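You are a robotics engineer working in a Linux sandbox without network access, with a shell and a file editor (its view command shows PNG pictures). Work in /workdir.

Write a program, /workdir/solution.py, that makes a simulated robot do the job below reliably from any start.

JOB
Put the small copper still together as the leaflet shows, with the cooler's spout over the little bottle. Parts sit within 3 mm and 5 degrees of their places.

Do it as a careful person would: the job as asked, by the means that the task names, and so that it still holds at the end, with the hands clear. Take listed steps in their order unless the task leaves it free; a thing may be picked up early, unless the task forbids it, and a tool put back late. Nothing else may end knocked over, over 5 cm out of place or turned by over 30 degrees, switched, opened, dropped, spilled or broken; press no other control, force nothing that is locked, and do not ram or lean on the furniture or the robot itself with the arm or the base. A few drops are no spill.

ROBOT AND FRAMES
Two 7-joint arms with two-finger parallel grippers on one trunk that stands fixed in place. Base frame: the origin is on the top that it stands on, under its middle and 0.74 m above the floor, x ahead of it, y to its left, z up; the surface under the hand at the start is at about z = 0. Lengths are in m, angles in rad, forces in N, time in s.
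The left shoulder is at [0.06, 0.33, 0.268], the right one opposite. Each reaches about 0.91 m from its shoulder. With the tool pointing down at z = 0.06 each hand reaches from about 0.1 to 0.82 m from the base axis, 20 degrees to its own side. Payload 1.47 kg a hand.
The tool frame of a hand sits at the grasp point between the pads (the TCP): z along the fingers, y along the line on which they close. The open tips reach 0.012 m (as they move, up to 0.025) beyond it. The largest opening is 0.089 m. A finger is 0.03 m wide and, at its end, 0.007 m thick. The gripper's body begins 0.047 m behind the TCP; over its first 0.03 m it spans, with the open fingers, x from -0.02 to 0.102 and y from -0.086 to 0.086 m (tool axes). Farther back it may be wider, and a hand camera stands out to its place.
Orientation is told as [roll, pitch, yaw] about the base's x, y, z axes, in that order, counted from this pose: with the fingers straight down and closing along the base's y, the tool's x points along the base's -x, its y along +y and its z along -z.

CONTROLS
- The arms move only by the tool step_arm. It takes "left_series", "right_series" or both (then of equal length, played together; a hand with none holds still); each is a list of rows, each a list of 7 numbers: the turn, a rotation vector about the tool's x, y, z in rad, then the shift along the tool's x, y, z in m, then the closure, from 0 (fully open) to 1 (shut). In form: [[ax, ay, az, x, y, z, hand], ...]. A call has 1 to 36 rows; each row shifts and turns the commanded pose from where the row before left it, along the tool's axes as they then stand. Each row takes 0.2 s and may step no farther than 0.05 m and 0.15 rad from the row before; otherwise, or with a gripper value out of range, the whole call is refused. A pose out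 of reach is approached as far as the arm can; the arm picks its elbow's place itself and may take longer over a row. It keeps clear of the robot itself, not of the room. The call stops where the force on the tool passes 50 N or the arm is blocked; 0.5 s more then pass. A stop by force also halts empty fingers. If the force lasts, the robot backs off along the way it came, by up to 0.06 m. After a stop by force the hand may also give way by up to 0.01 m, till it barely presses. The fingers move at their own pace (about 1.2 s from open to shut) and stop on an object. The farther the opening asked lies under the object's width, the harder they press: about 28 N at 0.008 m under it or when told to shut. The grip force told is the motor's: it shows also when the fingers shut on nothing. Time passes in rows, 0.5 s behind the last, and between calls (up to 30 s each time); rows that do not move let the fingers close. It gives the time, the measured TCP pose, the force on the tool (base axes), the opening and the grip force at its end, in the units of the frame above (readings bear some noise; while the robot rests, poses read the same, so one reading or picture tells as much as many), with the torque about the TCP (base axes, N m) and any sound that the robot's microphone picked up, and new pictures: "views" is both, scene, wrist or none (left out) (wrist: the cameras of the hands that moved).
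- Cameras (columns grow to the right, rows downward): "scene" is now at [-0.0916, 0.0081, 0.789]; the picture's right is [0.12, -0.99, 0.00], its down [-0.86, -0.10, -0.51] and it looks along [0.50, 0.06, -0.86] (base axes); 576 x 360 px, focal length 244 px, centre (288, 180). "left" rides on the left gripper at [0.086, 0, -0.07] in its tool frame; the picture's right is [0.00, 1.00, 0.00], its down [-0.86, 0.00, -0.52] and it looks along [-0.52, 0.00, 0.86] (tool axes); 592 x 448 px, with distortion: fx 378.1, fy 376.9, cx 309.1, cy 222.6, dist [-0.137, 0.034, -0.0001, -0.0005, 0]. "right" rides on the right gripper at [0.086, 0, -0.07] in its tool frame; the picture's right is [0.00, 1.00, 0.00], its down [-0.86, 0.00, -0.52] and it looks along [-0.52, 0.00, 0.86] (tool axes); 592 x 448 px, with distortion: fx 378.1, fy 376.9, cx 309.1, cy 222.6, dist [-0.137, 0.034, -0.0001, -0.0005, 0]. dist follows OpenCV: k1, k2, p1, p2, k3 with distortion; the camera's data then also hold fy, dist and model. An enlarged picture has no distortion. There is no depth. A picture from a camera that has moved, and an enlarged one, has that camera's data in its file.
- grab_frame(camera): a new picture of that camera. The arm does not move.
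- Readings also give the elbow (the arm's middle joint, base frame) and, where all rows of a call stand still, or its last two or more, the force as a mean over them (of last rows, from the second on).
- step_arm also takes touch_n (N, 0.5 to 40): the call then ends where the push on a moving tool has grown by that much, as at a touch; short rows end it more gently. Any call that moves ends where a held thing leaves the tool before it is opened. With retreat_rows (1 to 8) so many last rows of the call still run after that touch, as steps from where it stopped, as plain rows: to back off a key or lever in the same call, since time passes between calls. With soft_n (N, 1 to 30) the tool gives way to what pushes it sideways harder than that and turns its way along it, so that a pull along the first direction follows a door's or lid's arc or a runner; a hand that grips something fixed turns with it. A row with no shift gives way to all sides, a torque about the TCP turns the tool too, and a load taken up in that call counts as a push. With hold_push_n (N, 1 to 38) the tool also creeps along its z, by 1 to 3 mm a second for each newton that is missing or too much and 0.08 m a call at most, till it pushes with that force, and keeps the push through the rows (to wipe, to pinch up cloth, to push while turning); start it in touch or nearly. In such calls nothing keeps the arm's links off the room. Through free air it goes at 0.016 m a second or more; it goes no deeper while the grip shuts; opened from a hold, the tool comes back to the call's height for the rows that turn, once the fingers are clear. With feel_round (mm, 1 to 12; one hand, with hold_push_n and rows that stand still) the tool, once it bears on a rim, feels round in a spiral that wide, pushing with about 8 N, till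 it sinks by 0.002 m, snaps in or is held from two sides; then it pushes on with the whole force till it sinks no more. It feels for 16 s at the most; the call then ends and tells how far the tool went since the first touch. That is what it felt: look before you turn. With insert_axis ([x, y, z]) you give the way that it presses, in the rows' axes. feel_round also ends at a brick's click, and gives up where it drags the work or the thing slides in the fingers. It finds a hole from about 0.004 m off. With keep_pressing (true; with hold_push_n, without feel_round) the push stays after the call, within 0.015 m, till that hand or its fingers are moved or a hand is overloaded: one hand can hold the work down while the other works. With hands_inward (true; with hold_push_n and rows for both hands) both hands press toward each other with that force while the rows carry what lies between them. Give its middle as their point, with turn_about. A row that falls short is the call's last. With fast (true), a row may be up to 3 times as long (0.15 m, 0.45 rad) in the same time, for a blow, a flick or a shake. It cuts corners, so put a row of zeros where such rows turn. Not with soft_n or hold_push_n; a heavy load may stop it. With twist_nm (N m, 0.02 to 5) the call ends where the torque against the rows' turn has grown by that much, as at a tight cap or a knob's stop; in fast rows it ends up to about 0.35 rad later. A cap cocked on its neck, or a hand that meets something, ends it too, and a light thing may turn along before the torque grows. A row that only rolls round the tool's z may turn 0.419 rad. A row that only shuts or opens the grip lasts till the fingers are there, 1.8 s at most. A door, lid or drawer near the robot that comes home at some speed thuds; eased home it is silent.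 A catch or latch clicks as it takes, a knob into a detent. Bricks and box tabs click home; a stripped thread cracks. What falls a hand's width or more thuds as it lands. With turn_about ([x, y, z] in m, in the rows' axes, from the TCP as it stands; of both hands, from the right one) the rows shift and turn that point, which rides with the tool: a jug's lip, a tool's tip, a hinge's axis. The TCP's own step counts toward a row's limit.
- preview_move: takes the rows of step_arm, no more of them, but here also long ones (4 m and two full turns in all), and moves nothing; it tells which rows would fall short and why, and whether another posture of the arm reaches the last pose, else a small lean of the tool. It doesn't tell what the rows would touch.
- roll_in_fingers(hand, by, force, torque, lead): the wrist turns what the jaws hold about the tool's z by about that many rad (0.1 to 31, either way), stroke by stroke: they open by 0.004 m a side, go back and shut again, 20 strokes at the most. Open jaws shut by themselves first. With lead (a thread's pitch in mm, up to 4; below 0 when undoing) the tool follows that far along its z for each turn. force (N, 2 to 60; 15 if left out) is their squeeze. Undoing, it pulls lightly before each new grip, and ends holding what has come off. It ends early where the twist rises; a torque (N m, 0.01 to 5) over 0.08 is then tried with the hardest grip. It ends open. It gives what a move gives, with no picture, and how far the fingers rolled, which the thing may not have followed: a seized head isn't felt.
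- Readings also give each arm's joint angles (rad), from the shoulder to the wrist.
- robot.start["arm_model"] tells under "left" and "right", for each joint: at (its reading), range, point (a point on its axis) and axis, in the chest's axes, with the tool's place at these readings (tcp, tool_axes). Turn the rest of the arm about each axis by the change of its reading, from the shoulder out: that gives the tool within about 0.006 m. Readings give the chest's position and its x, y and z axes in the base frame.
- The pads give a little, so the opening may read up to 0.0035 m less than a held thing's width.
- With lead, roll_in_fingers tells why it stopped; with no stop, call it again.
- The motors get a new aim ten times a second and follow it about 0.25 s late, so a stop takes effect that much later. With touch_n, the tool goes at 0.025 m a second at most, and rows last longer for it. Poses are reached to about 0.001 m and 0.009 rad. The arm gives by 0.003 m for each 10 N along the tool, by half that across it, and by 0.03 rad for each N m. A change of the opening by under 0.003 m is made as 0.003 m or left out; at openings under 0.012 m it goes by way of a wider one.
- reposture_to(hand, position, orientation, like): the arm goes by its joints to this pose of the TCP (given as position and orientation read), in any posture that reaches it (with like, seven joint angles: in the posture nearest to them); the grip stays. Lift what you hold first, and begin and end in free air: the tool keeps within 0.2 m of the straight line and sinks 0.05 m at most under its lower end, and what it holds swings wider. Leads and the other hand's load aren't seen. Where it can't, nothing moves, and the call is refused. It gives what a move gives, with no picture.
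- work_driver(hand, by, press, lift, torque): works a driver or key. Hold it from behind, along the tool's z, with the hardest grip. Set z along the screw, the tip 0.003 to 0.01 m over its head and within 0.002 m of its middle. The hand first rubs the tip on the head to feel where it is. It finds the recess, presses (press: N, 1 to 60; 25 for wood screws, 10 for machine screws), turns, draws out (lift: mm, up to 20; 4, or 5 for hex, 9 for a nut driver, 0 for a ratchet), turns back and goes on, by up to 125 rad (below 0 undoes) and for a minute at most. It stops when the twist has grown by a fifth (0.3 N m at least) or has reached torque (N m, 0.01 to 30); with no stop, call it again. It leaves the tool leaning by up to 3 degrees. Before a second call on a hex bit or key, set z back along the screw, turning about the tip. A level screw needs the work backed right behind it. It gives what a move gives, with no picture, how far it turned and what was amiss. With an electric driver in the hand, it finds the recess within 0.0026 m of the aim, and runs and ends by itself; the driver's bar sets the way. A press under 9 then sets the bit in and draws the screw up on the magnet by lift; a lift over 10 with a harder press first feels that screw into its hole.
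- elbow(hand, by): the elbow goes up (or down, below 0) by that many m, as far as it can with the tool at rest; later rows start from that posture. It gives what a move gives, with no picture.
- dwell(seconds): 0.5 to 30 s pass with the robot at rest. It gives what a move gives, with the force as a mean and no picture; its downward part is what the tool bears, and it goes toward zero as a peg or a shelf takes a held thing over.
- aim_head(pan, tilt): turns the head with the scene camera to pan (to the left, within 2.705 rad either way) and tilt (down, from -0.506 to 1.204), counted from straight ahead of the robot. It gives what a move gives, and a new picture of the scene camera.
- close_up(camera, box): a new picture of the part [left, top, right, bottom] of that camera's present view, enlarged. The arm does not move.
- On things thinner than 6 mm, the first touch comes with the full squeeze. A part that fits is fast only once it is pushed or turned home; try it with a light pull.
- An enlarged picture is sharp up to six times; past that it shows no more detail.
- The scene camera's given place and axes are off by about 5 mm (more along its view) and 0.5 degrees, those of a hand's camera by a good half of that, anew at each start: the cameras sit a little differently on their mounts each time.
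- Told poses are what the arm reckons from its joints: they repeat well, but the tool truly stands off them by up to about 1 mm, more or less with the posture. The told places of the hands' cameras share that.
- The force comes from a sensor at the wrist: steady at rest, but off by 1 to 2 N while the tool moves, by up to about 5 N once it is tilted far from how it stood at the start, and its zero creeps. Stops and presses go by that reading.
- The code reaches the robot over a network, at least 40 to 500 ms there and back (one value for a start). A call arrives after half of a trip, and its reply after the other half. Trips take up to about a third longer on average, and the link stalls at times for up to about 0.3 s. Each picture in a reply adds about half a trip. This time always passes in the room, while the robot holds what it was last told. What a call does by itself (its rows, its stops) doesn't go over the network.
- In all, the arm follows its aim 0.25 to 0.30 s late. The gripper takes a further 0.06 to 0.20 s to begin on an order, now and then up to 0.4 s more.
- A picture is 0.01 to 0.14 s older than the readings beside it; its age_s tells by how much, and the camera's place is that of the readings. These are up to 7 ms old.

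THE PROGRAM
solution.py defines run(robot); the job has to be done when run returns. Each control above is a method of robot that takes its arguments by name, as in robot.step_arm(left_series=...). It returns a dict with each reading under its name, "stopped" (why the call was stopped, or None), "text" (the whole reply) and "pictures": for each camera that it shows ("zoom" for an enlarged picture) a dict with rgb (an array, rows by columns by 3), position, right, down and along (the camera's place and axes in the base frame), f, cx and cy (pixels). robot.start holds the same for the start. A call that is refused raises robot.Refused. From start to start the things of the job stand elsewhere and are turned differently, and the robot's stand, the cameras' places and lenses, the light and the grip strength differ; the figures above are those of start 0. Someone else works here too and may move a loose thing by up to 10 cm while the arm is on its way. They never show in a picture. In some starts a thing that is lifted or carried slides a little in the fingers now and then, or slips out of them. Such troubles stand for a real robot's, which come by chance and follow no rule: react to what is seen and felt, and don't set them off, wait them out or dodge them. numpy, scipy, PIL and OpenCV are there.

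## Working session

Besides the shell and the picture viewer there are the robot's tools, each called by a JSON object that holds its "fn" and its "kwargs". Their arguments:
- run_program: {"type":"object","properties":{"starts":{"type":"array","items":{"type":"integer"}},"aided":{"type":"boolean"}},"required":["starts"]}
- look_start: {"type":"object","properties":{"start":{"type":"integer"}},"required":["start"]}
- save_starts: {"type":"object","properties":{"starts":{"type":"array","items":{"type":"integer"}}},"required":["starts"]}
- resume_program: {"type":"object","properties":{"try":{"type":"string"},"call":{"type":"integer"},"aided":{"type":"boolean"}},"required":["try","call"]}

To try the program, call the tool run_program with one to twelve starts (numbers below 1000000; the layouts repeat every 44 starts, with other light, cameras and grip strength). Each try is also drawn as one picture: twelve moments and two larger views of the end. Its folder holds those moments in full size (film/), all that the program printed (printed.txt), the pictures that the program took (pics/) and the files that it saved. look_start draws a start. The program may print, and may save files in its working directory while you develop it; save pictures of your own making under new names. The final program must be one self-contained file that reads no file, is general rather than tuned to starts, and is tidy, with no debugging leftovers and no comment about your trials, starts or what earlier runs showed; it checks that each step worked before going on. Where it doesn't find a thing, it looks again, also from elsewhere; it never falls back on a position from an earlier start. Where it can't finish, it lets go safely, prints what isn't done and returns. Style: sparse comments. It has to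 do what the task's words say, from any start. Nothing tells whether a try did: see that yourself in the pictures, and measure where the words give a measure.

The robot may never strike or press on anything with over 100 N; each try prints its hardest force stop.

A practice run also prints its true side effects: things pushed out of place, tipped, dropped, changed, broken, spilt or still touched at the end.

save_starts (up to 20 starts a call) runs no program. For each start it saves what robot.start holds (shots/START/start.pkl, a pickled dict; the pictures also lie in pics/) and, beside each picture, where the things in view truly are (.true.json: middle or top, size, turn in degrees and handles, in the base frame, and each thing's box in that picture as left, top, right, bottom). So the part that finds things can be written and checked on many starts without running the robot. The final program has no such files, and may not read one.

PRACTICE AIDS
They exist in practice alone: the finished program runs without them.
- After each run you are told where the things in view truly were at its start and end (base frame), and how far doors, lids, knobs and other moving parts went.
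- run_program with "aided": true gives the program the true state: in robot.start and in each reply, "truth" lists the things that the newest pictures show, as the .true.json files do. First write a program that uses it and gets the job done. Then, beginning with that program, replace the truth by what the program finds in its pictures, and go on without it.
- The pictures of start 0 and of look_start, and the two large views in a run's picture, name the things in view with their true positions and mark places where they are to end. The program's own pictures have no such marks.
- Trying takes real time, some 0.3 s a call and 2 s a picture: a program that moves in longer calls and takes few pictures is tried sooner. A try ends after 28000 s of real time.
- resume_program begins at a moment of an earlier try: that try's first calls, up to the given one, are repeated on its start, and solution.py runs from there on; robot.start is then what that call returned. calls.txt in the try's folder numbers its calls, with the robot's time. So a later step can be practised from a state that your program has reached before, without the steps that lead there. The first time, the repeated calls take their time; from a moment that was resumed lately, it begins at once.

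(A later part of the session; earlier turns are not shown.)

```bash
cd /workdir; cat src/e_arm.py src/f_rig.py src/g_world.py
```

```text
# ---------------------------------------------------------------- kinematics

HOME = np.array([0, -0.6, -0.45, 2, -0.27, 1.7, -2.1])


class Arm:
    def __init__(self, start, hand):
        model = start["arm_model"][hand]
        chest = frame(start["chest position"], np.array(start["chest axes"]).T)
        self.rest, self.limits = np.array(model["at"]), np.array(model["range"]).T
        self.points, self.axes = apply(chest, model["point"]), unit(model["axis"] @ chest[:3, :3].T)
        self.tool = tool_pose(start, hand)
        self.twists = np.zeros((7, 4, 4))
        self.twists[:, :3, :3] = np.cross(np.eye(3), self.axes[:, None])
        self.twists[:, :3, 3] = np.cross(self.points, self.axes)
        self.shoulder, _, _, elbow, wrist, _, flange = self.points
        knee = wrist + 0.18 * self.axes[4] * np.sign(self.axes[4] @ (elbow - wrist))
        runs = [(0, self.shoulder - 0.06 * self.axes[1], self.shoulder + 0.06 * self.axes[1], 0.056),
                (2, self.shoulder, elbow, 0.064), (3, elbow, knee, 0.075), (3, knee, wrist, 0.058),
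                (4, wrist - 0.06 * self.axes[5], wrist + 0.06 * self.axes[5], 0.045),
                (5, flange - 0.13 * self.tool[:3, 2], flange, 0.045)]
        table = np.array([[link, *centre, radius] for link, a, b, radius in runs for centre in spaced(a, b, 0.045)])
        self.link, self.centres, self.radii = table[:, 0].astype(int), table[:, 1:4], table[:, 4]

    def links(self, joints):
        turn = (joints - self.rest)[..., None, None]
        moves = np.eye(4) + np.sin(turn) * self.twists + (1 - np.cos(turn)) * (self.twists @ self.twists)
        for i in range(1, 7):
            moves[..., i, :, :] = moves[..., i - 1, :, :] @ moves[..., i, :, :]
        return moves

    def balls(self, joints):
        moves = self.links(joints)[..., self.link, :3, :]
        centres = (moves[..., :3] @ self.centres[..., None])[..., 0] + moves[..., 3]
        return np.concatenate([centres, np.broadcast_to(self.radii[:, None], centres.shape[:-1] + (1,))], -1)

    def solve(self, poses, joints, rounds, homing=0):
        """Joint angles for a list of tool poses, and whether they reach. The last joint isn't limited.

        The joints move as little as they can, as the robot's do. In the first homing rounds the elbow is drawn up.
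        """
        joints = np.array(np.broadcast_to(joints, (len(poses), 7)))
        for i in range(rounds + 1):
            moves = self.links(joints)
            tool = moves[:, 6] @ self.tool
            error = np.concatenate([poses[:, :3, 3] - tool[:, :3, 3],
                                    0.3 * rotvec(poses[:, :3, :3] @ np.swapaxes(tool[:, :3, :3], 1, 2))], -1)
            if i == rounds:
                return joints, np.linalg.norm(error, axis=-1) < 3 * MM
            axes = (moves[..., :3, :3] @ self.axes[..., None])[..., 0]
            points = (moves[..., :3, :3] @ self.points[..., None])[..., 0] + moves[..., :3, 3]
            transposed = np.concatenate([np.cross(axes, tool[:, None, :3, 3] - points), 0.3 * axes], -1)
            jacobian = np.swapaxes(transposed, 1, 2)
            ease = (i < homing) * ((HOME - joints) * [0, 0.15, 0.06, 0, 0.04, 0, 0])[..., None]
            step = ease + transposed @ np.linalg.solve(jacobian @ transposed + 2e-4 * np.eye(6),
                                                       error[..., None] - jacobian @ ease)
            joints += step[..., 0] / np.maximum(np.abs(step).max(1) / 0.35, 1)
            joints[:, :6] = np.clip(joints[:, :6], *self.limits[:, :6])

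    def follow(self, path, joints):
        """Joint angles along a path of tool poses, or None if it can't be followed."""
        track = []
        for pose in path:
            (joints,), (reached,) = self.solve(pose[None], joints, 4)
            if not reached:
                return None
            track.append(joints)
        return np.array(track)

    def slack(self, joints):
        return np.minimum(joints - self.limits[0], self.limits[1] - joints).min(-1)


def tool_pose(reading, hand):
    return frame(reading[hand + "_position"],
                 Rotation.from_euler("xyz", reading[hand + "_orientation"]).as_matrix() @ DOWNWARD)


# ---------------------------------------------------------------- the robot

HANDS = {"left": 1, "right": -1}
CAMERA_IN_TOOL = frame((0.086, 0, -0.07), np.array([[0, 1, 0], [-0.8561, 0, -0.5168], [-0.5168, 0, 0.8561]]).T)


def glide(a, b, roll=0.0, bow=(0, 0, 0), pitch=0.04):
    """Tool poses from a to b, in steps that make a row each. roll adds whole turns, bow bends the line."""
    tilt = rotvec(swing(a[:3, 2], b[:3, 2]))
    roll += rotvec((rot(tilt) @ a[:3, :3]).T @ b[:3, :3])[2]
    line = b[:3, 3] - a[:3, 3]
    pace = np.linalg.norm(line + np.outer([np.pi, -np.pi], bow), axis=1).max()
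    count = 1 + int(max(pace / pitch, np.linalg.norm([*tilt, roll]) / 0.135))
    share = np.arange(1, count + 1)[:, None] / count
    return frame(a[:3, 3] + share * line + np.sin(np.pi * share) * bow,
                 rot(share * tilt) @ a[:3, :3] @ rot(share * roll * UP))


def upright_tool(yaw, pitch=0.0):
    return Rotation.from_euler("xyz", [0, pitch, yaw]).as_matrix() @ DOWNWARD


def looking_at(spot, distance, yaw, pitch):
    axes = upright_tool(yaw, pitch)
    return frame(spot - axes @ apply(CAMERA_IN_TOOL, distance * UP), axes)


class Rig:
    def __init__(self, robot):
        self.robot, self.state = robot, dict(robot.start)
        self.arms = {hand: Arm(robot.start, hand) for hand in HANDS}
        self.closure = dict.fromkeys(HANDS, 0.0)
        self.mount = {camera: np.eye(4) for camera in (*HANDS, "scene")}

    def call(self, control, **arguments):
        reply = getattr(self.robot, control)(**arguments)
        self.state.update(reply)
        return reply

    def tool(self, hand):
        return tool_pose(self.state, hand)

    def joints(self, hand):
        return np.array(self.state[hand + "_joint angles"])

    def width(self, hand):
        return max(0.0, round(self.state[hand + "_grip_width"], 4))

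    def force(self, hand):
        return np.array(self.state[hand + "_wrist_force"])

    def arm_shape(self, hand):
        return Shape(Balls(self.arms[hand].balls(self.joints(hand)))), np.eye(4)

    def rows(self, hand, path):
        steps = inverse(np.array([self.tool(hand), *path[:-1]])) @ path
        return np.column_stack([rotvec(steps[:, :3, :3]), steps[:, :3, 3], [self.closure[hand]] * len(path)]).tolist()

    def allows(self, hand, path):
        rows = self.rows(hand, path[np.unique(np.linspace(0, len(path) - 1, 36).astype(int))])
        try:
            return "every row is in reach" in self.robot.preview_move(**{hand + "_series": rows})["text"]
        except self.robot.Refused:
            return False

    def follow(self, hand, path, **guard):
        """Moves the tool through poses and tells whether it got to the last one."""
        for first in range(0, len(path), 36):
            piece = path[first:first + 36]
            stopped = self.call("step_arm", **{hand + "_series": self.rows(hand, piece)}, **guard)["stopped"]
            gap, angle = apart(self.tool(hand), piece[-1])
            if stopped or gap > 0.012 or angle > 0.06:
                return False
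        return True

    def slide(self, hand, goal, pitch=0.04, **guard):
        return self.follow(hand, glide(self.tool(hand), goal, pitch=pitch), **guard)

    def sink(self, hand, start, depth):
        """Lowers the tool gently along the plumb line from a pose, and tells whether it touched something."""
        return not self.follow(hand, glide(start, shifted(start, -depth * UP), pitch=1.5 * MM), touch_n=4)

    def reposture(self, hand, goal):
        self.call("reposture_to", hand=hand, position=goal[:3, 3].tolist(), like=HOME.tolist(),
                  orientation=Rotation.from_matrix(goal[:3, :3] @ DOWNWARD).as_euler("xyz").tolist())

    def grip(self, hand, opening):
        self.closure[hand] = float(np.clip(1 - opening / FULL_OPENING, 0, 1))
        self.call("step_arm", **{hand + "_series": [[0.0] * 6 + [self.closure[hand]]]})

    def look(self, camera, zoom=1.0, toward=(0, 0)):
        """A view through a camera, enlarged about a direction given as the slopes right and down from its axis."""
        whole = self.robot.start["pictures"][camera]
        size = np.array(whole["rgb"].shape[1::-1])
        reach = size / (2 * zoom)
        middle = np.clip([whole["cx"], whole["cy"]] + whole["f"] * np.array(toward), reach, size - reach)
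        box = np.rint([*middle - reach, *middle + reach]).astype(int).tolist()
        picture = self.call("close_up", camera=camera, box=box)["pictures"]["zoom"]
        masks = [(gripper(self.width(hand), 1), self.tool(hand)) for hand in HANDS]
        masks += [(CAMERA, self.tool(hand)) for hand in HANDS if hand != camera]
        return View(camera, picture, self.mount, masks + [*map(self.arm_shape, HANDS), ROBOT[0]])


# ---------------------------------------------------------------- what is where

def carried(poses, balls):
    centres = apply(poses, balls[:, :3])
    return np.concatenate([centres, np.broadcast_to(balls[:, 3:], centres.shape[:-1] + (1,))], -1)


def clearance(balls, things, cap=0.03):
    """The least gap between each set of balls and the things, up to a cap."""
    gaps = np.full(balls.shape[:-1], cap)
    if not gaps.size:
        return np.zeros(balls.shape[:-2])
    centres, radii = balls[..., :3], balls[..., 3]
    box = lattice(*np.array([centres.reshape(-1, 3).min(0), centres.reshape(-1, 3).max(0)]).T).reshape(-1, 3)
    for shape, pose in things:
        back, reach = inverse(pose), cap + radii.max()
        corners = apply(back, box)
        solids = [s for s in shape.solids if np.all(corners.min(0) < s.bounds[1] + reach)
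                  and np.all(corners.max(0) > s.bounds[0] - reach)]
        local = apply(back, centres) if solids else None
        for solid in solids:
            beyond = np.maximum(solid.bounds[0] - local, local - solid.bounds[1])
            near = np.maximum(np.maximum(beyond[..., 0], beyond[..., 1]), beyond[..., 2]) - radii < gaps
            gaps[near] = np.minimum(gaps[near], solid.distance(local[near]) - radii[near])
    return gaps.min(-1)


def best_placing(view, probes, xs, ys, yaws):
    """The pose on the table at which the probes (points, map, weight) collect the most, and how much."""
    spots, best = lattice(xs, ys, [0]).reshape(-1, 3), (None, -np.inf)
    for yaw in yaws:
        poses, score = shifted(spin(yaw), spots), 0
        for points, values, weight in probes:
            pixels = np.clip(view.project(apply(poses, points)) + 1.5, 0, view.size + 1).astype(int)
            score += weight * np.pad(values * view.clear, 1)[pixels[..., 1], pixels[..., 0]].mean(1)
        if score.max() > best[1]:
            best = poses[score.argmax()], score.max()
    return best


class World:
    def __init__(self):
        self.board = self.stand = self.leaflet = None
        self.poses, self.former = {}, {part: [] for part in PARTS}
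        self.random = np.random.default_rng(0)

    def things(self, without=None):
        found = list(ROBOT)
        if self.board is not None:
            found += [(STAND, self.stand)] + [(shape, self.board) for shape in (FURNITURE, BOARD, HOLDER)]
        if self.leaflet is not None:
            found += [(LEAFLET_FACE, self.leaflet @ LEAFLET_LEAN), (LEAFLET_BACK, self.leaflet)]
        return found + [(part.shape, pose) for part, pose in self.poses.items() if part is not without]

    def in_front(self, part):
        return [(STAND, self.stand), (HOLDER, self.board)] + [
            (other.shape, pose) for other, pose in self.poses.items() if other is not part]

    def ground(self, points):
        height = np.zeros(points.shape[:-1])
        for (low, high), pose in ((BOARD.bounds, self.board), (STAND.solids[0].bounds, self.stand)):
            local = apply(inverse(pose), points)[..., :2]
            height[np.all((local > low[:2]) & (local < high[:2]), -1)] = high[2]
        return height

    def seat(self, part):
        return self.stand @ SEATS[part]

    def misfit(self, part):
        """How far a part is from its seat, as a share of what is allowed."""
        if part not in self.poses:
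            return np.inf
        pose, seat = self.poses[part], self.seat(part)
        gap = np.linalg.norm(apply(pose, part.shape.middle) - apply(seat, part.shape.middle))
        angle = angle_between(pose[:3, 2], UP) if part.round else apart(pose, seat)[1]
        return max(gap / ALLOWED_GAP, angle / ALLOWED_ANGLE)

    def is_covered(self, part):
        """Whether the next part of the stack sits on this one."""
        return any(below is part and self.misfit(above) < 2 for above, below in BENEATH.items())

    def in_the_way(self, part):
        """The part that must be moved first so that this one can be lifted and lowered onto its seat."""
        rises = np.outer(np.arange(0.004, 0.06, 0.008), UP)
        swept = carried(np.concatenate([shifted(pose, rises) for pose in (self.poses[part], self.seat(part))]),
                        part.shape.balls)
        for other in reversed(PARTS):
            if other is not part and other in self.poses and (
                    PARTS.index(other) > PARTS.index(part) or self.misfit(other) > 2):
                if clearance(swept, [(other.shape, self.poses[other])]).min() < -1 * MM:
                    return self.in_the_way(other) or other if self.misfit(other) < 2 else other
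        return None

    def lose(self, part):
        pose = self.poses.pop(part)
        self.former[part] = [old for old in self.former[part] if apart(old, pose)[0] > 0.02] + [pose]
        return pose

    def match(self, part, view):
        """How well a distant view bears out a part's pose, taken as perfect if it hardly shows the place."""
        (score,), (shown,) = likeness(part, part.shape, self.poses[part][None], [view], 2, self.in_front(part))
        return score * (shown + 0.25) / shown if shown > 0.4 else 1.0

    def find_stand(self, view):
        plate = lattice(np.linspace(-50, 50, 3), np.linspace(-104, 104, 5), [PLATE_TOP]).reshape(-1, 3) * MM
        border = np.array([(x, y, BOARD_TOP) for x in (-85, -45, 0, 45, 95) for y in (-140, -95, 0, 95, 140)
                           if abs(x) > 70 or abs(y) > 120]) * MM
        cup, well = (np.array([[*spot, z]]) * MM + 0.018 * around(np.arange(6.0))
                     for spot, z in ((CUP, 128), (FIRE_WELL, PLATE_TOP)))
        light = np.log((view.smooth(2.0).mean(-1) + 8) / (np.median(view.rgb) + 8))
        paints = view.paints()
        probes = [(plate, light, -1), (border, light, 1), (cup, paints["b"], 0.5), (well, paints["k"], 0.3)]
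        anew = not (self.poses or any(self.former.values()))
        yaws = np.arange(0, 2 * np.pi, 0.06) if anew else heading(self.stand[:3, 0]) + np.arange(-1, 1, 0.06)
        pose, _ = best_placing(view, probes, np.arange(0.18, 0.5, 0.008), np.arange(-0.25, 0.3, 0.008), yaws)
        spread, reaches = [6 * MM, 6 * MM, 0, 0, 0, 0.04], [0.016, 0.008, 0.004, 0.002]
        pose, (support,) = max((fit_pose(STAND, pose @ spin(turn), [view], spread, reaches) for turn in (-0.1, 0, 0.1)),
                               key=lambda fit: fit[1][0])
        if support > 0.3:
            self.stand, self.board = pose, pose if anew else self.board
        return support > 0.3

    def stand_is_there(self, view):
        pose, (support,) = fit_pose(STAND, self.stand, [view], [2 * MM, 2 * MM, 0, 0, 0, 0.01], [6 * MM, 3 * MM],
                                    self.in_front(None)[1:])
        return support > 0.33 and np.all(np.less(apart(pose, self.stand), (2.5 * MM, 0.025)))

    def find_leaflet(self, view):
        def border(inset):
            foot = [(0, y, inset) for y in np.linspace(-0.2, 0.2, 12)]
            sides = [(0, side * (0.21 - inset), z) for side in (-1, 1) for z in np.linspace(0.01, 0.16, 6)]
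            return apply(LEAFLET_LEAN, foot + sides)

        white = view.paints()["p"]
        pose, score = best_placing(view, [(border(6 * MM), white, 1), (border(-8 * MM), white, -1)],
                                   np.arange(0.3, 0.7, 0.005), np.arange(-0.5, 0.5, 0.005), np.arange(-0.5, 0.5, 0.025))
        if score > 0.35:
            self.leaflet = pose
        return score > 0.35

    def calibrate(self, views, mount):
        """Fits the stand's pose and the seats of the cameras on their mounts to views from all round."""
        def placed(x):
            stand = self.stand @ frame(x[:3], rot(x[3] * UP))
            return (stand, stand if self.board is self.stand else self.board,
                    {camera: mount[camera] @ nudge(x[4 + 6 * i:]) for i, camera in enumerate(mount)})

        def sights(x):
            stand, board, mounts = placed(x)
            others = [(STAND, stand), *self.in_front(None)[1:]]
            return [(view.remounted(mounts), shape, pose, others[skip:])
                    for view in views for shape, pose, skip in ((STAND, stand, 1), (BOARD, board, 0))]

        errors = np.concatenate([np.repeat([6 * MM, 0.01] if camera == "scene" else [3 * MM, 0.006], 3)
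                                 for camera in mount])
        x, support = align(sights, [6 * MM, 6 * MM, 0.3 * MM, 0.008, *0.66 * errors],
                           [0.022, 0.014, 0.008, 0.004, 0.002, 0.001], [0.05, 0.05, 0.3 * MM, 0.1, *errors])
        good = min(np.median(support[::2]), np.median(support[1::2])) > 0.3
        if good:
            self.stand, self.board, mounts = placed(x)
            mount.update(mounts)
        return good

    def is_free(self, part, pose):
        return clearance(carried(pose, part.body.balls), self.things()) > -8 * MM

    def candidates(self, part, views, spots):
        """The likeliest few poses of a part that differ: near some spots, its seat, or where it has been."""
        def ranked(found):
            return sorted([(score - oddness(pose), pose) for score, pose in found if self.is_free(part, pose)],
                          key=lambda find: -find[0])

        found = [find for spot in spots for find in search_near(part, spot, views, self.ground, self.random)]
        guesses = [*self.former[part][-3:], self.seat(part)] if self.former[part] else []
        for score, pose in ranked(found)[:2]:
            if score < 0.7 or pose[2, 2] < 0.98:
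                guesses += [pose, end_for_end(part, pose)]
        found += [find for guess in guesses for find in search_about(part, guess, views, self.random)]
        found = ranked([(score, end_for_end(part, pose) if part is DRUM and pose[2, 2] < 0 else pose)
                        for score, pose in found])
        chosen = []
        for score, pose in found:
            if score > max(0.4, found[0][0] - 0.2) and all(
                    np.linalg.norm(pose[:3, 3] - other[:3, 3]) > 8 * MM for other in chosen):
                chosen.append(pose)
        return chosen[:4]

    def search(self, parts, views, changes, bar):
        """Looks for parts where colours or changes hint at them. Of two that claim a place the better match gets it."""
        views = [view.masked((Shape(STAND.solids[1]), self.stand)) for view in views]
        finds = []
        for part in parts:
            taken = [(other.shape, pose) for other, pose in self.poses.items()]
            taken += [(other.shape, pose) for merit, other, pose in finds if merit > 1.3]
            spots = [spot for spot in (*changes, *hints(part, views, 12, TABLE + self.board[:2, 3]))
                     if clearance(np.array([[*spot[:2], 0.03, 0]]), taken) > 0.003]
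            for pose in self.candidates(part, views, spots[:7 + len(changes) // 2]):
                self.poses[part] = self.spout_found(part, pose, views, np.arange(0, 360, 4))
                support = self.refine(part, views, 2 * MM)
                pose = self.poses.pop(part)
                (score,), _ = likeness(part, figure(part), pose[None], views, 2)
                finds.append((score + support @ support / (support.sum() + 0.1) - oddness(pose), part, pose))
        for merit, part, pose in sorted(finds, key=lambda find: -find[0]):
            if merit > bar and part not in self.poses and self.is_free(part, pose):
                self.poses[part] = pose
        for part in reversed(PARTS):
            if part in parts and part not in self.poses and self.is_covered(part):
                self.poses[part] = self.seat(part)

    def spout_found(self, part, pose, views, degrees=np.arange(-24, 25)):
        """The pose, spun to where the views show the spout if the part has one. A fit may catch just one edge of it."""
        if part is not COOLER:
            return pose
        poses = pose @ spin(np.radians(degrees))
        free = clearance(carried(poses, part.shape.balls), self.things(part)) > -4 * MM
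        scores = [spout_likeness(turned, views) for turned in poses]
        return poses[np.argmax(scores + 1.0 * free + 0.04 * (degrees == 0))]

    def refine(self, part, views, slack):
        """Fits a part's pose to views, from where it is thought to be. Returns how well each then matches."""
        pose, others = self.poses[part], self.in_front(part)
        turn = 0.7 * slack / part.shape.radius
        spread = np.array([slack] * 3 + [turn, turn, 0 if part.round else turn])
        reaches = [3 * slack, 1.5 * slack, 2 * MM, 1 * MM]
        free, support = fit_pose(part.shape, pose, views, spread, reaches, others, 3 * spread,
                                 pose @ frame(part.body.middle))
        self.poses[part], bar = free, support.mean() - 0.06
        spread *= [1, 1, 0, 0, 0, 1]
        for level in (self.levelled(part, free), self.levelled(part, pose)):
            if level is not None:
                level, backing = fit_pose(part.shape, level, views, spread, reaches[1:], others, 3 * spread)
                if backing.mean() > bar or self.poses[part][2, 3] < level[2, 3]:
                    self.poses[part], support, bar = level, backing, backing.mean()
        self.poses[part] = self.spout_found(part, self.poses[part], views)
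        return support

    def levelled(self, part, pose):
        """The pose set square on the seat or the ground, if that is about how it stands. Pictures tell depth poorly."""
        seat = self.seat(part)
        floor = seat[2, 3] if apart(pose, seat)[0] < 8 * MM else self.ground(pose[None, :3, 3])[0]
        up = pose[:3, :3] @ seat[2, :3]
        if angle_between(up, UP) < 0.07 and abs(pose[2, 3] - floor) < 6 * MM:
            return frame([*pose[:2, 3], floor], swing(up, UP) @ pose[:3, :3])
        return None

    def gauge(self, part, tool, grasp, views):
        """The grasp as views show it, and how well that matches. The pads keep the part's axis between them."""
        pose = tool @ inverse(grasp)
        axis, pads = pose[:3, 2], apply(grasp, 0.012 * UP)
        across = unit(np.cross(axis, np.cross(tool[:3, 1], axis)))
        pivot = frame(pose[:3, 3] + pads[2] * axis, np.column_stack([np.cross(across, axis), across, axis]))
        fits = []
        for turn, slack in ((0, 2 * MM), *product((0, -0.35, 0.35, -0.7, 0.7), [6 * MM])):
            spread = np.array([slack, 1 * MM, slack, 0.02, 25 * slack, 0 if part.round else 25 * slack])
            start = pivot @ frame(axes=rot([0, turn, 0])) @ inverse(pivot) @ pose
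            fitted, support = fit_pose(part.shape, start, views, spread, [3 * slack, 1.5 * slack, 2 * MM, 1 * MM],
                                       self.in_front(part), spread, pivot)
            merit = support.mean() - 6 * slack - 0.2 * apart(pose, fitted)[1]
            fits.append((merit, fitted, support.max()))
        _, fitted, support = max(fits, key=lambda fit: fit[0])
        return inverse(self.spout_found(part, fitted, views)) @ tool, support

    def sight_seat(self, part, view, lenience):
        """Where to aim a part, from where a view shows the thing that bears it.

        With a lenience under 1 the aim stays nearer to the true seat, so that play doesn't add up along the stack.
        """
        if part is PIPE:
            ends = [apply(self.poses[below], below.body.bounds[1] * UP) * lenience
                    + self.seat(below)[:3, 3] * (1 - lenience) for below in (HEAD, COOLER)]
            return pipe_between(np.array([*ends[0][:2], self.seat(PIPE)[2, 3] - SHORT_LEG]), ends[1])
        shape, pose, nominal = STAND, self.stand, self.stand
        if part in (BOILER, COLUMN, HEAD):
            below = BENEATH[part]
            shape, pose, nominal = below.shape, self.poses[below], self.seat(below)
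        spread = np.array([1.5, 1.5, 0.4, 0, 0, 0]) * MM
        fitted, (support,) = fit_pose(shape, pose, [view], spread, [4 * MM, 2 * MM, 1 * MM],
                                      [thing for thing in self.in_front(part) if thing[0] is not shape], spread)
        top = shape.bounds[1] * UP
        offset = apply(fitted if support > 0.3 else pose, top) - apply(nominal, top)
        return shifted(self.seat(part), offset * [1, 1, 0] * (1 if shape is STAND else lenience))
```

```bash
cd /workdir; cat src/h_plan.py
```

```text
# ---------------------------------------------------------------- planning grasps and routes

STANDOFF = 0.075
SPINS = spin(np.radians(np.arange(0, 360, 15)))


@dataclass
class Transfer:
    part: Part
    hand: str
    grasp: np.ndarray  # the tool's pose in the part's frame
    width: float
    goal: np.ndarray
    cost: float


def pad_placings(part, width, low, high, slant, depth):
    """Tool poses with the pads on a stretch of a part and their tips that far past its axis, the firmest first.

    Each comes with its cost, and with what it costs more while the part hangs sideways from the pads.
    """
    axes, line = rot([0, slant, 0]) @ DOWNWARD, np.outer(np.linspace(low, high, 41), UP)
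    found = []
    for height in np.arange(low - 0.012, high + 0.0125, 0.002):
        pose = frame(height * UP - (fingertip(width) - depth) * axes[:, 2], axes)
        x, _, z = apply(inverse(pose), line).T
        inset = np.minimum(0.015 - np.abs(x), 0.0225 - np.abs(fingertip(width) - 0.0225 - z))
        held = np.mean(inset > 0) * (high - low)
        if held > 0.005 and inset.max() > 0.004:
            lever = np.linalg.norm(line[inset > 0].mean(0) - part.body.middle)
            found.append((0.009 / held + 0.004 / min(inset.max(), 0.012), 1.5 * lever / held, pose))
    return sorted(found, key=lambda option: option[0] + option[1] * np.sin(slant) ** 2 / 2)


@lru_cache(None)
def grasps(part):
    """Ways to hold a part, each at every spin about its axis: tool poses in its frame, openings and both costs."""
    found = []
    for (radius, low, high), slant in product(part.grips, np.radians(np.arange(-180, 180, 15))):
        width, kept = round(2 * radius, 4), []
        balls = np.concatenate([gripper(width).balls, CAMERA.balls])
        needed = balls[:, 3] + np.where(balls[:, 2] < -0.03, 5 * MM, -0.4 * MM)
        for depth in (0.013, 0.008, 0.004, *((0.002, -0.001) if part is PIPE else [0])):
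            before = len(kept)
            for cost, sideways, pose in pad_placings(part, width, low, high, slant, depth):
                distinct = len(kept) < before + 3 and all(
                    np.linalg.norm(pose[:3, 3] - other) > (1.9 if i < before else 7) * MM
                    for i, other in enumerate(kept))
                if distinct and np.all(part.body.distance(apply(pose, balls[:, :3])) > needed):
                    kept.append(pose[:3, 3])
                    costs = np.full(len(SPINS), cost)
                    if not part.round:
                        tube = [(Shape(part.shape.solids[1]), np.eye(4))]
                        costs[clearance(carried(SPINS @ pose, hand_balls(width)), tube, 3 * MM) < 2 * MM] = np.inf
                    if part is COOLER:
                        eyes = apply(SPINS @ pose, CAMERA_IN_TOOL[None, :3, 3])[:, 0]
                        costs += 0.8 * ramp(np.abs(heading(eyes)), 1.8, 2.2) + 0.9 * (radius < 0.02)
                    found.append((SPINS @ pose, [width] * len(SPINS), costs, [sideways] * len(SPINS)))
    return tuple(map(np.array, zip(*found)))


def crosswise_grasps(part):
    """Like grasps, but closing along the part's z. They serve only to get a lying part out of a tight place."""
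    found = []
    for (x, low, high), depth in product(part.spans, (0.005, 0.002, 0)):
        width = round(high - low, 4)
        poses = backed(frame([x, 0, (low + high) / 2]) @ SPINS @ frame(axes=rot([np.pi / 2, 0, 0])),
                       fingertip(width) - depth)
        poses = np.array([poses, poses @ spin(np.pi)])
        gaps = clearance(carried(poses, gripper(width).balls), [(part.shape, np.eye(4))])
        found += [(tools, [width] * len(SPINS), np.where(gap > -0.5 * MM, 3 - 400 * depth, np.inf), 0 * gap)
                  for tools, gap in zip(poses, gaps)]
    return tuple(map(np.array, zip(*found)))


def backed(tools, distance):
    return tools @ frame(-distance * UP)


def lean_cost(tools):
    lean = angle_between(tools[..., :3, 2], -UP)
    return np.where(lean < 1.65, 0.8 * lean + 0.7 * lean ** 2, np.inf)


def detours(start, goal, floor, rolls):
    """Paths between two tool poses: above a floor, at many heights, bowed to either side or drawn off the robot."""
    ends = np.array([start, goal])
    sideways = unit(np.cross(UP, goal[:3, 3] - start[:3, 3]))
    heights = np.arange(max(ends[:, 2, 3].min(), floor), ends[:, 2, 3].max() + 0.3, 0.045)
    nearest = {0, 0.24 * (ends[:, 0, 3].min() < 0.22)}
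    for height, x, bow, roll in product(heights, nearest, (0, 0.07, -0.07, 0.15, -0.15), rolls):
        a, b = shifted(ends, np.maximum([x, -np.inf, height] - ends[:, :3, 3], 0))
        legs = glide(start, a), glide(a, b, roll, bow * sideways + abs(a[2, 3] - b[2, 3]) / np.pi * UP), glide(b, goal)
        yield np.concatenate([piece for leg in legs for piece in (leg, leg[-1:])])


def densely(path):
    return np.concatenate([path, frame((path[1:, :3, 3] + path[:-1, :3, 3]) / 2, path[1:, :3, :3])])


class Planner:
    def __init__(self, rig, world):
        self.rig, self.world = rig, world
        self.setbacks = {part: [] for part in PARTS}

    def obstacles(self, hand, without=None):
        other, = set(HANDS) - {hand}
        return self.world.things(without) + [self.rig.arm_shape(other)] + [
            (shape, self.rig.tool(other)) for shape in (gripper(FULL_OPENING), CAMERA)]

    def arm_gap(self, hand, joints, things):
        arm = self.rig.arms[hand]
        return clearance(arm.balls(joints)[..., arm.link >= 3, :], things, 0.06)

    def strain(self, hand, tools, widths, things):
        """How awkward tool poses are to move into and out of; infinite where the hand or the arm can't be."""
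        arm, cost, gaps = self.rig.arms[hand], np.full(len(tools), np.inf), np.full(len(tools), 0.012)
        for width, distance in product(np.unique(widths), (0, STANDOFF / 2, STANDOFF)):
            pick = (widths == width) & (gaps > 1.5 * MM)
            balls = carried(backed(tools[pick], distance), hand_balls(width))
            gaps[pick] = np.minimum(gaps[pick], clearance(balls, things, 0.012))
        free = gaps > 1.5 * MM
        if free.any():
            tools, joints, worst = tools[free], HOME + [1, 0, 0, 0, 0, 0, 0], 0
            for poses, rounds in ((tools, 30), (backed(tools, STANDOFF), 6), (shifted(tools, 0.06 * UP), 6)):
                joints, reached = arm.solve(poses, joints, rounds, rounds - 3)
                slack = arm.slack(np.column_stack([joints[:, :6], wrap(joints[:, 6])]))
                gap = self.arm_gap(hand, joints, things)
                span = np.linalg.norm(backed(poses, 0.25)[:, :3, 3] - arm.shoulder, axis=-1)
                awkward = 2 * ramp(slack, 0.7, 0) ** 2 + 1.5 * ramp(gap, 0.06, 0) ** 2 + 2 * ramp(span, 0.4, 0.75) ** 2
                worst = np.maximum(worst, np.where(reached & (slack > 0.03) & (gap > 0.005), awkward, np.inf))
            cost[free] = worst + 0.003 / gaps[free] - 0.25
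        return cost

    def has_room(self, transfer, tool):
        """Whether the hand fits at a pose, and the arm can go straight there as it now stands."""
        rig, hand = self.rig, transfer.hand
        track = rig.arms[hand].follow(glide(rig.tool(hand), tool), rig.joints(hand))
        things = self.obstacles(hand, transfer.part)
        return (track is not None and self.arm_gap(hand, track, things[len(ROBOT):]).min() > -8 * MM
                and clearance(carried(tool, hand_balls(transfer.width)), things) > -1 * MM)

    def opening(self, transfer, tool):
        """How wide the fingers may open on the way to a pose or back from it."""
        tools, things = backed(tool, np.linspace(0, STANDOFF, 4)[:, None]), self.obstacles(transfer.hand, transfer.part)
        for width in np.minimum(transfer.width + GAPE * np.array([2.5, 1.7]), FULL_OPENING):
            if clearance(carried(tools, gripper(width).balls), things).min() > 3 * MM:
                return width
        return transfer.width + GAPE

    def transfers(self, part, goals, any_spin, surcharges=0, ways=grasps):
        """Ways to take a part from where it is to one of the goal poses, about the easiest first."""
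        held, widths, costs, sideways = ways(part)
        costs = costs + sideways * np.hypot(*self.world.poses[part][:2, 2])
        picks, places = self.world.poses[part] @ held, goals[:, None, None] @ held
        for width, pick in self.setbacks[part]:
            alike = np.sum(picks[..., :3, :3] * pick[:3, :3], axis=(-1, -2)) > 2.6
            near = np.linalg.norm(picks[..., :3, 3] - pick[:3, 3], axis=-1) < 0.04
            costs = costs + near * (0.5 * (widths == width) + 2.5 * alike)
        before, after = np.nonzero(np.eye(len(SPINS)) + any_spin)
        turn = angle_between(picks[..., :3, 1][:, before], places[..., :3, 1][:, :, after])
        hope = (costs + lean_cost(picks))[:, before] + lean_cost(places)[:, :, after] + 0.08 * turn
        hope += np.reshape(surcharges, (-1, 1, 1))
        strains = {hand: (np.full(picks.shape[:-2], np.nan), np.full(places.shape[:-2], np.nan)) for hand in HANDS}
        offered = -np.inf
        for bound in hope.min() + np.array([0.7, 1.6, 3, np.inf]):
            goal, style, pair = np.nonzero(hope < bound)
            totals = []
            for hand, known in strains.items():
                total = hope[goal, style, pair]
                for tools, strain, index in zip((picks, places), known,
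                                                ((style, before[pair]), (goal, style, after[pair]))):
                    new = np.zeros(strain.shape, bool)
                    new[tuple(axis[total < np.inf] for axis in index)] = True
                    new &= np.isnan(strain)
                    strain[new] = self.strain(hand, tools[new], np.broadcast_to(widths, new.shape)[new],
                                              self.obstacles(hand, part))
                    total = total + np.nan_to_num(strain[index], nan=np.inf, posinf=np.inf)
                totals.append(total)
            totals = np.array(totals)
            sides, chosen = np.nonzero((totals >= offered) & (totals < bound))
            for side, i in sorted(zip(sides, chosen), key=lambda at: totals[at]):
                yield Transfer(part, list(HANDS)[side], held[style[i], before[pair[i]]], widths[style[i], 0],
                               goals[goal[i]] @ SPINS[after[pair[i]] - before[pair[i]]], totals[side, i])
            offered = bound

    def raised(self, hand, part, pose):
        """How far a part must rise from a pose to be free of everything."""
        rises = np.arange(0.03, 0.125, 0.005)
        balls = carried(shifted(pose, np.outer(rises, UP)), part.shape.balls)
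        return rises[np.argmax(clearance(balls, self.obstacles(hand, part), 0.018))] * UP

    def routes(self, hand, joints, stops, width, part=None, grasp=None):
        """Paths between the first two stops that keep clear of things, from which the arm can go straight on through
        the other stops. Each comes with that way on and the joints at its end.

        Roomy ones come first, and among those the low and short ones, so that a part wouldn't fall far.
        """
        arm, things, (start, goal) = self.rig.arms[hand], self.obstacles(hand, part), stops[:2]
        onward = np.concatenate([goal[None], *map(glide, stops[1:], stops[2:])])
        balls = [gripper(width).balls, CAMERA.balls] + ([carried(inverse(grasp), part.shape.balls)] if part else [])
        balls = np.concatenate(balls)
        first, last = clearance(carried(np.array([start, goal]), balls), things) - 3 * MM
        tracks = {roll: arm.follow(glide(start, goal, roll), joints) for roll in (0, 2 * np.pi, -2 * np.pi)}
        rolls = [roll for roll, track in tracks.items() if track is None or arm.slack(track[-1]) > -0.5]
        paths = sorted(detours(start, goal, 0 if part else 0.2, rolls), key=lambda path: path[:, 2, 3].sum())
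        gaps, tried = np.full(len(paths), np.inf), 0
        for margin in np.minimum([0.025, 0.007], min(first, max(last, -2 * MM))):
            for i, path in enumerate(paths):
                for poses in (path[2::6], densely(path)):
                    if gaps[i] >= margin:
                        gaps[i] = min(gaps[i], clearance(carried(poses, balls), things).min())
                if gaps[i] >= margin and tried < 40:
                    gaps[i], tried, track = -np.inf, tried + 1, arm.follow([*path, *onward], joints)
                    if track is not None and arm.slack(track[3:]).min() >= 0:
                        room = self.arm_gap(hand, track, self.world.things(part)[len(ROBOT):])
                        there = room[len(path):].min()
                        if there > 3 * MM and room.min() > min(0.03, room[0], there) - 3 * MM:
                            yield path, onward, track[-1]

    def placing(self, transfer, goal):
        """The tool's stops for putting a part at a goal: above it, at it and drawn back."""
        place = goal @ transfer.grasp
        return shifted(place, self.raised(transfer.hand, transfer.part, goal)), place, backed(place, STANDOFF)

    def rehearse(self, transfer):
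        """The path to the part, if the arm can take it there and on to its goal, and whether it can take it at all."""
        part, hand, width, rig = transfer.part, transfer.hand, transfer.width, self.rig
        taking = self.placing(transfer, self.world.poses[part])[::-1]
        for path, onward, joints in islice(self.routes(hand, rig.joints(hand), [rig.tool(hand), *taking],
                                                       min(width + GAPE, FULL_OPENING)), 3):
            if rig.allows(hand, np.concatenate([path, onward])):
                stops = [taking[-1], *self.placing(transfer, transfer.goal)]
                carries = islice(self.routes(hand, joints, stops, width, part, transfer.grasp), 3)
                done = any(rig.allows(hand, np.concatenate([path, onward, *carry])) for *carry, _ in carries)
                return path if done else None, True
        return None, False

    def choose(self, part, goals, any_spin, limit=np.inf, **options):
        """The easiest transfer that the arm can do, with the path to the part. Ends like failed ones are skipped."""
        blamed = []
        for transfer in self.transfers(part, goals, any_spin, **options) if len(goals) else ():
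            if len(blamed) >= 36 or transfer.cost > limit:
                break
            hand, ends = transfer.hand, (self.world.poses[part] @ transfer.grasp, transfer.goal @ transfer.grasp)
            if all(sum(share for side, pose, share in blamed
                       if side == hand and np.all(np.less(apart(end, pose), (0.06, 0.33)))) < 1 for end in ends):
                path, takes = self.rehearse(transfer)
                if path is not None:
                    return transfer, path
                blamed += [(hand, ends[0], 0.34 if takes else 1), (hand, ends[1], float(takes))]
        return None

    def free_spots(self, part, count):
        """Level, open places to set a part down, the roomiest near it first."""
        spots = apply(self.world.board, lattice(np.arange(-0.15, 0.18, 0.015), np.arange(-0.42, 0.42, 0.015),
                                                [0]).reshape(-1, 3)) * [1, 1, 0]
        levels = self.world.ground(spots[:, None] + (part.shape.radius + 0.01) * around(np.arange(0, 6.3, 0.5)))
        spots[:, 2] = levels[:, 0]
        spots = spots[(np.ptp(levels, axis=1) == 0) & (levels[:, 0] < PLATE_TOP * MM)]
        things = [thing for thing in self.world.things(part) if thing[0] not in (FURNITURE, BOARD)]
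        posts = np.pad(spots[:, None] + np.outer([0.02, 0.06, 0.12], UP), ((0, 0), (0, 0), (0, 1)))
        room = clearance(posts, things, 0.2)
        merit = room - 0.08 * np.linalg.norm(spots - self.world.poses[part][:3, 3], axis=-1)
        chosen = []
        for i in np.argsort(-merit):
            if room[i] > np.abs(part.shape.bounds[:, :2]).max() + 0.02 and all(
                    np.linalg.norm(spots[i] - spot) > 0.09 for spot in chosen):
                chosen.append(spots[i])
        return np.array(chosen[:count]).reshape(-1, 3)

    def put_aside(self, part, limit=np.inf):
        """A transfer that stands a part in an open place, or the pipe in its holder."""
        if part is PIPE:
            return self.choose(part, (self.world.board @ PIPE_IN_HOLDER)[None], False, limit)
        return self.choose(part, frame(self.free_spots(part, 6)), True, limit)

    def plan(self, part):
        """The next transfer that gets a part to its seat: straight there, or first to a better stance on the table."""
        blocker, seat = self.world.in_the_way(part), self.world.seat(part)[None]
        if blocker:
            return self.put_aside(blocker)
        return (self.choose(part, seat, part.round, 6) or (part is not PIPE and self.put_aside(part, 7.5))
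                or self.choose(part, seat, part.round, 10) or self.lay_better(part)
                or self.choose(part, seat, part.round) or self.make_room(part))

    def lay_better(self, part):
        """A transfer that lays a part in an open place, turned so that it is easy to take it further from there."""
        pose, lies, onward_costs = self.world.poses[part], [], []
        upside_down = pose[2, :3] @ SEATS[part][2, :3] < -0.7
        stance = frame(axes=rot([0, np.pi / 2, 0]) if upside_down else pose[:3, :3]) @ frame(-part.shape.middle)
        for spot, turn in product(self.free_spots(part, 3), SPINS[::3]):
            self.world.poses[part], = rested(part.shape, shifted(turn @ stance, spot)[None], self.world.ground)
            goals = self.world.seat(part)[None] if part is PIPE else frame(spot[None])
            for onward in islice(self.transfers(part, goals, part is not PIPE), 1):
                lies.append(self.world.poses[part])
                onward_costs.append(onward.cost)
        self.world.poses[part] = pose
        lies = np.array(lies)
        return (self.choose(part, lies, upside_down, surcharges=onward_costs) or len(part.spans) and
                self.choose(part, lies, upside_down, surcharges=onward_costs, ways=crosswise_grasps))

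    def make_room(self, part):
        """A transfer that takes away the loose part that stands closest to this one."""
        balls = carried(self.world.poses[part], part.shape.balls)
        gaps = {other: clearance(balls, [(other.shape, pose)], 0.1) for other, pose in self.world.poses.items()
                if other not in (part, PIPE) and self.world.misfit(other) > 3}
        nearest = min(gaps, key=gaps.get, default=None)
        return nearest and gaps[nearest] < 0.08 and self.put_aside(nearest)
```

```bash
cd /workdir; cat src/i_job.py
```

```text
# ---------------------------------------------------------------- the job

PARKING = {hand: frame((0.28, 0.55 * side, 0.4), upright_tool(1.5 * side)) for hand, side in HANDS.items()}
TRIES, NEARLY = 10, 0.75
SEARCH_ORDER = (BOTTLE, DRUM, BOILER, COLUMN, COOLER, HEAD, BURNER, PIPE)

# Rounds of looks for the left hand, mirrored for the right one: x and y looked at, distance and yaw.
TOURS = ([(0.3, 0.3, 0.52, 1.57), (0.33, 0, 0.46, 3.0), (0.33, 0, 0.46, 1.57), (0.33, 0, 0.46, 0)],
         [(0.46, 0.3, 0.42, 2.8), (0.25, 0.35, 0.42, 0.3), (0.2, 0.08, 0.42, 1.0)],
         [(0.5, 0.08, 0.4, 1.3), (0.3, 0.42, 0.4, 3.6), (0.16, 0.15, 0.4, 0)])


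class Stuck(Exception):
    pass


class Job:
    def __init__(self, robot):
        self.rig, self.world = Rig(robot), World()
        self.planner = Planner(self.rig, self.world)
        self.scene = self.earlier = None
        self.tries = dict.fromkeys(PARTS, 0)

    def travel(self, hand, stops, part=None, grasp=None):
        """Goes to the first stop, in such a way that the arm can go on through the others."""
        rig = self.rig
        for path, *_ in islice(self.planner.routes(hand, rig.joints(hand), [rig.tool(hand), *stops], rig.width(hand),
                                                   part, grasp), 4):
            if rig.allows(hand, path):
                return rig.follow(hand, path)
        return False

    def park(self, hand):
        rig, goal = self.rig, PARKING[hand]
        if apart(rig.tool(hand), goal)[0] > 0.02 and not self.travel(hand, [goal]):
            rig.slide(hand, shifted(rig.tool(hand), max(0.42 - rig.tool(hand)[2, 3], 0.02) * UP), touch_n=8)
        if np.abs(rig.joints(hand) - HOME).max() > 0.3:
            rig.reposture(hand, goal)

    def overview(self):
        for hand in HANDS:
            self.park(hand)
        self.scene = self.rig.look("scene", 244 * 1.8 / self.rig.robot.start["pictures"]["scene"]["f"])
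        return self.scene

    def scene_close_up(self, point, zoom):
        local = apply(inverse(self.scene.pose), point)
        return self.rig.look("scene", zoom, local[:2] / local[2])

    def look_from(self, hand, poses):
        views = [self.rig.look(hand) for pose in poses if self.travel(hand, [pose])]
        self.park(hand)
        return views

    def tour(self, looks):
        middle, views = self.world.board[1, 3], []
        for hand, side in HANDS.items():
            views += self.look_from(hand, [looking_at([x, side * y + middle * (1 - y / 0.45), 0.01], distance,
                                                      side * yaw, 0.25) for x, y, distance, yaw in looks])
        return views

    def get_bearings(self):
        """Finds the stand and the leaflet, and calibrates the cameras on the way. Returns the views that it took."""
        world = self.world
        for pan, tilt in ((0, 1.05), (0.15, 0.95), (-0.15, 1.15)):
            self.rig.call("aim_head", pan=pan, tilt=tilt)
            scene = self.overview()
            if world.find_stand(scene):
                world.find_leaflet(scene)
                views = [scene, *self.tour(TOURS[0])]
                if world.calibrate(views, self.rig.mount):
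                    world.find_leaflet(scene)
                    return views
        raise Stuck("the stand can't be found")

    def take_stock(self):
        """Checks that things are where they were, and looks for the parts that are not."""
        world, tours = self.world, TOURS
        if world.stand is not None and world.stand_is_there(self.overview()):
            views = [self.scene]
        else:
            seated = [part for part in PARTS if world.misfit(part) < 2]
            views, tours = self.get_bearings(), ((), *TOURS[1:])
            world.poses.update({part: world.seat(part) for part in seated})
        if PIPE not in world.poses and not world.former[PIPE]:
            world.poses[PIPE] = world.board @ PIPE_IN_HOLDER
        for part in reversed(PARTS):
            if part in world.poses and not world.is_covered(part) and world.match(part, self.scene) < 0.6:
                world.lose(part)
        for looks, bar in zip(tours, (1.2, 1.05, 0.9)):
            missing = [part for part in SEARCH_ORDER if part not in world.poses]
            if missing:
                views += self.tour(looks)
                world.search(missing, views, changed_places(self.earlier or self.scene, self.scene, 3), bar)
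        if len(world.poses) == len(PARTS):
            self.earlier = self.scene

    def holds(self, transfer):
        return abs(self.rig.width(transfer.hand) - transfer.width) < 4 * MM

    def let_go(self, hand, opening):
        self.rig.grip(hand, opening)
        self.rig.slide(hand, backed(self.rig.tool(hand), STANDOFF), touch_n=12)

    def set_down(self, hand):
        """Lowers whatever the fingers hold till it rests."""
        self.rig.grip(hand, 0)
        if self.rig.width(hand) > 2 * MM:
            self.rig.sink(hand, self.rig.tool(hand), self.rig.tool(hand)[2, 3])

    def confirm(self, part, fresh, older=()):
        """Corrects a part's pose from views. If no fresh one shows it about there, it counts as lost."""
        world, before = self.world, self.world.poses[part]
        support = world.refine(part, [*fresh, *older], 2 * MM)
        middle = frame(part.shape.middle)
        gap, angle = apart(before @ middle, world.poses[part] @ middle)
        if support[:len(fresh)].max() > 0.23 and gap < 6 * MM and angle < 0.15:
            return True
        world.poses[part] = before
        world.lose(part)
        return False

    def take(self, transfer, path):
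        rig, part, hand = self.rig, transfer.part, transfer.hand
        rig.grip(hand, transfer.width + GAPE)
        if not (rig.follow(hand, path) and self.confirm(part, [rig.look(hand)], [self.scene])):
            return False
        pick = self.world.poses[part] @ transfer.grasp
        if not self.planner.has_room(transfer, pick):
            return False
        opening = self.planner.opening(transfer, pick)
        rig.grip(hand, opening)
        rig.slide(hand, backed(pick, STANDOFF - 0.01))
        if rig.slide(hand, pick, touch_n=5):
            rig.grip(hand, 0)
            if self.holds(transfer):
                return True
        self.let_go(hand, opening)
        return False

    def lower(self, hand, place):
        """Lowers the held part onto its place. Returns how far above that it came to rest, if it did."""
        rig, above = self.rig, shifted(place, 0.019 * UP)
        if rig.slide(hand, above, touch_n=5) and not rig.sink(hand, above, 0.025):
            return np.inf
        return rig.tool(hand)[2, 3] - place[2, 3]

    def regauge(self, transfer):
        """Looks how the part sits in the fingers. Returns the hand's view with it masked, unless that isn't clear."""
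        rig, part, hand = self.rig, transfer.part, transfer.hand
        if self.holds(transfer) and abs(transfer.grasp[2, 1]) < 0.5:
            middle = apply(rig.tool(hand) @ inverse(transfer.grasp), part.shape.middle)
            views = [rig.look(hand), self.scene_close_up(middle, 5)]
            grasp, support = self.world.gauge(part, rig.tool(hand), transfer.grasp, views)
            if support > 0.22:
                transfer.grasp = grasp
                return views[0].masked((part.shape, rig.tool(hand) @ inverse(grasp)))
        return None

    def carry(self, transfer, goal):
        """Takes the held part to just above a pose."""
        return self.travel(transfer.hand, self.planner.placing(transfer, goal), transfer.part, transfer.grasp)

    def seat(self, transfer):
        """Lowers the held part into its seat, with a new look at both before each try."""
        rig, part, hand = self.rig, transfer.part, transfer.hand
        rise = self.planner.raised(hand, part, transfer.goal)
        for lenience in (0.4, 1, 1):
            view = self.regauge(transfer)
            if not view:
                break
            aim = self.world.sight_seat(part, view, lenience)
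            place = frame(aim[:3, 3], (transfer.goal if part.round else aim)[:3, :3]) @ transfer.grasp
            if not self.planner.has_room(transfer, place):
                break
            rig.slide(hand, shifted(place, rise))
            if self.lower(hand, place) < 3 * MM:
                return True
            rig.slide(hand, shifted(place, rise))
        return False

    def deposit(self, transfer, goal):
        """Sets the held part down on the table, from above a pose and as near to that as the hand has room for."""
        rig, hand = self.rig, transfer.hand
        if self.regauge(transfer) and self.planner.has_room(transfer, goal @ transfer.grasp):
            rig.slide(hand, shifted(goal @ transfer.grasp, self.planner.raised(hand, transfer.part, goal)), touch_n=5)
        self.set_down(hand)

    def put(self, transfer):
        """Takes the held part to its goal, or else back, and looks how it stands. Tells whether it got there."""
        rig, world, part, hand = self.rig, self.world, transfer.part, transfer.hand
        origin = world.lose(part)
        rig.slide(hand, shifted(rig.tool(hand), self.planner.raised(hand, part, origin)))
        arrived = self.holds(transfer) and self.carry(transfer, transfer.goal)
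        if arrived and apart(transfer.goal, world.seat(part))[0] > 1 * MM:
            self.deposit(transfer, transfer.goal)
        elif not (arrived and self.seat(transfer)):
            arrived = False
            rig.grip(hand, 0)
            if rig.width(hand) > 2 * MM and self.carry(transfer, origin):
                self.deposit(transfer, origin)
            else:
                self.set_down(hand)
        world.poses[part] = rig.tool(hand) @ inverse(transfer.grasp)
        if rig.width(hand) < 2 * MM:
            world.lose(part)
        self.let_go(hand, self.planner.opening(transfer, rig.tool(hand)))
        view = rig.look(hand)
        self.park(hand)
        if part in world.poses:
            self.confirm(part, [view, self.scene_close_up(apply(world.poses[part], part.shape.middle), 5)])
        return arrived and not NEARLY < world.misfit(part) < 3

    def advance(self, part):
        """Makes one transfer toward seating a part. A grasp that didn't work out is avoided next time."""
        plan = part in self.world.poses and self.planner.plan(part)
        if not plan:
            self.tries[part] += 2
            if part in self.world.poses:
                self.world.lose(part)
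            return
        transfer, path = plan
        setbacks = self.planner.setbacks[transfer.part]
        setbacks.append((transfer.width, self.world.poses[transfer.part] @ transfer.grasp))
        if self.take(transfer, path) and self.put(transfer):
            setbacks.clear()

    def inspect(self):
        """Measures the still from three sides."""
        middle = apply(self.world.stand, 0.17 * UP)
        views = [self.scene_close_up(middle, 3)]
        for hand, side in HANDS.items():
            views += self.look_from(hand, [looking_at(middle, 0.36, 4.4 * side, -0.15)])
        for part in PARTS:
            if self.world.misfit(part) < 3 and not (part in (BURNER, DRUM) and self.world.is_covered(part)):
                self.world.refine(part, views, 1.5 * MM)

    def undone(self):
        """The parts not in place. One that is nearly too far off and still on top counts as such for a few tries."""
        misfits = [self.world.misfit(part) for part in PARTS]
        return [part for i, part in enumerate(PARTS)
                if misfits[i] > (NEARLY if self.tries[part] < 3 and min(misfits[i + 1:] + [np.inf]) > 2 else 1)]

    def assemble(self):
        while True:
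            self.take_stock()
            if all(self.world.misfit(part) < 2 for part in self.undone()[:1]):
                self.inspect()
            if not self.undone():
                return
            part = self.undone()[0]
            self.tries[part] += 1
            if self.tries[part] > TRIES:
                raise Stuck("the %s won't go into place" % part.name)
            try:
                self.advance(part)
            except self.rig.robot.Refused:
                self.withdraw()

    def withdraw(self):
        """Sets down what the hands hold, and takes them out of the way."""
        for hand in HANDS:
            with suppress(self.rig.robot.Refused):
                if self.rig.closure[hand] == 1:
                    self.set_down(hand)
                    self.let_go(hand, self.rig.width(hand) + 2 * GAPE)
                self.park(hand)


def run(robot):
    job = Job(robot)
    try:
        job.assemble()
        print("The still is assembled.")
    except (Stuck, robot.Refused) as reason:
        print("Stopped: %s. Not in place: %s." % (reason, ", ".join(part.name for part in job.undone())))
    finally:
        job.withdraw()
```

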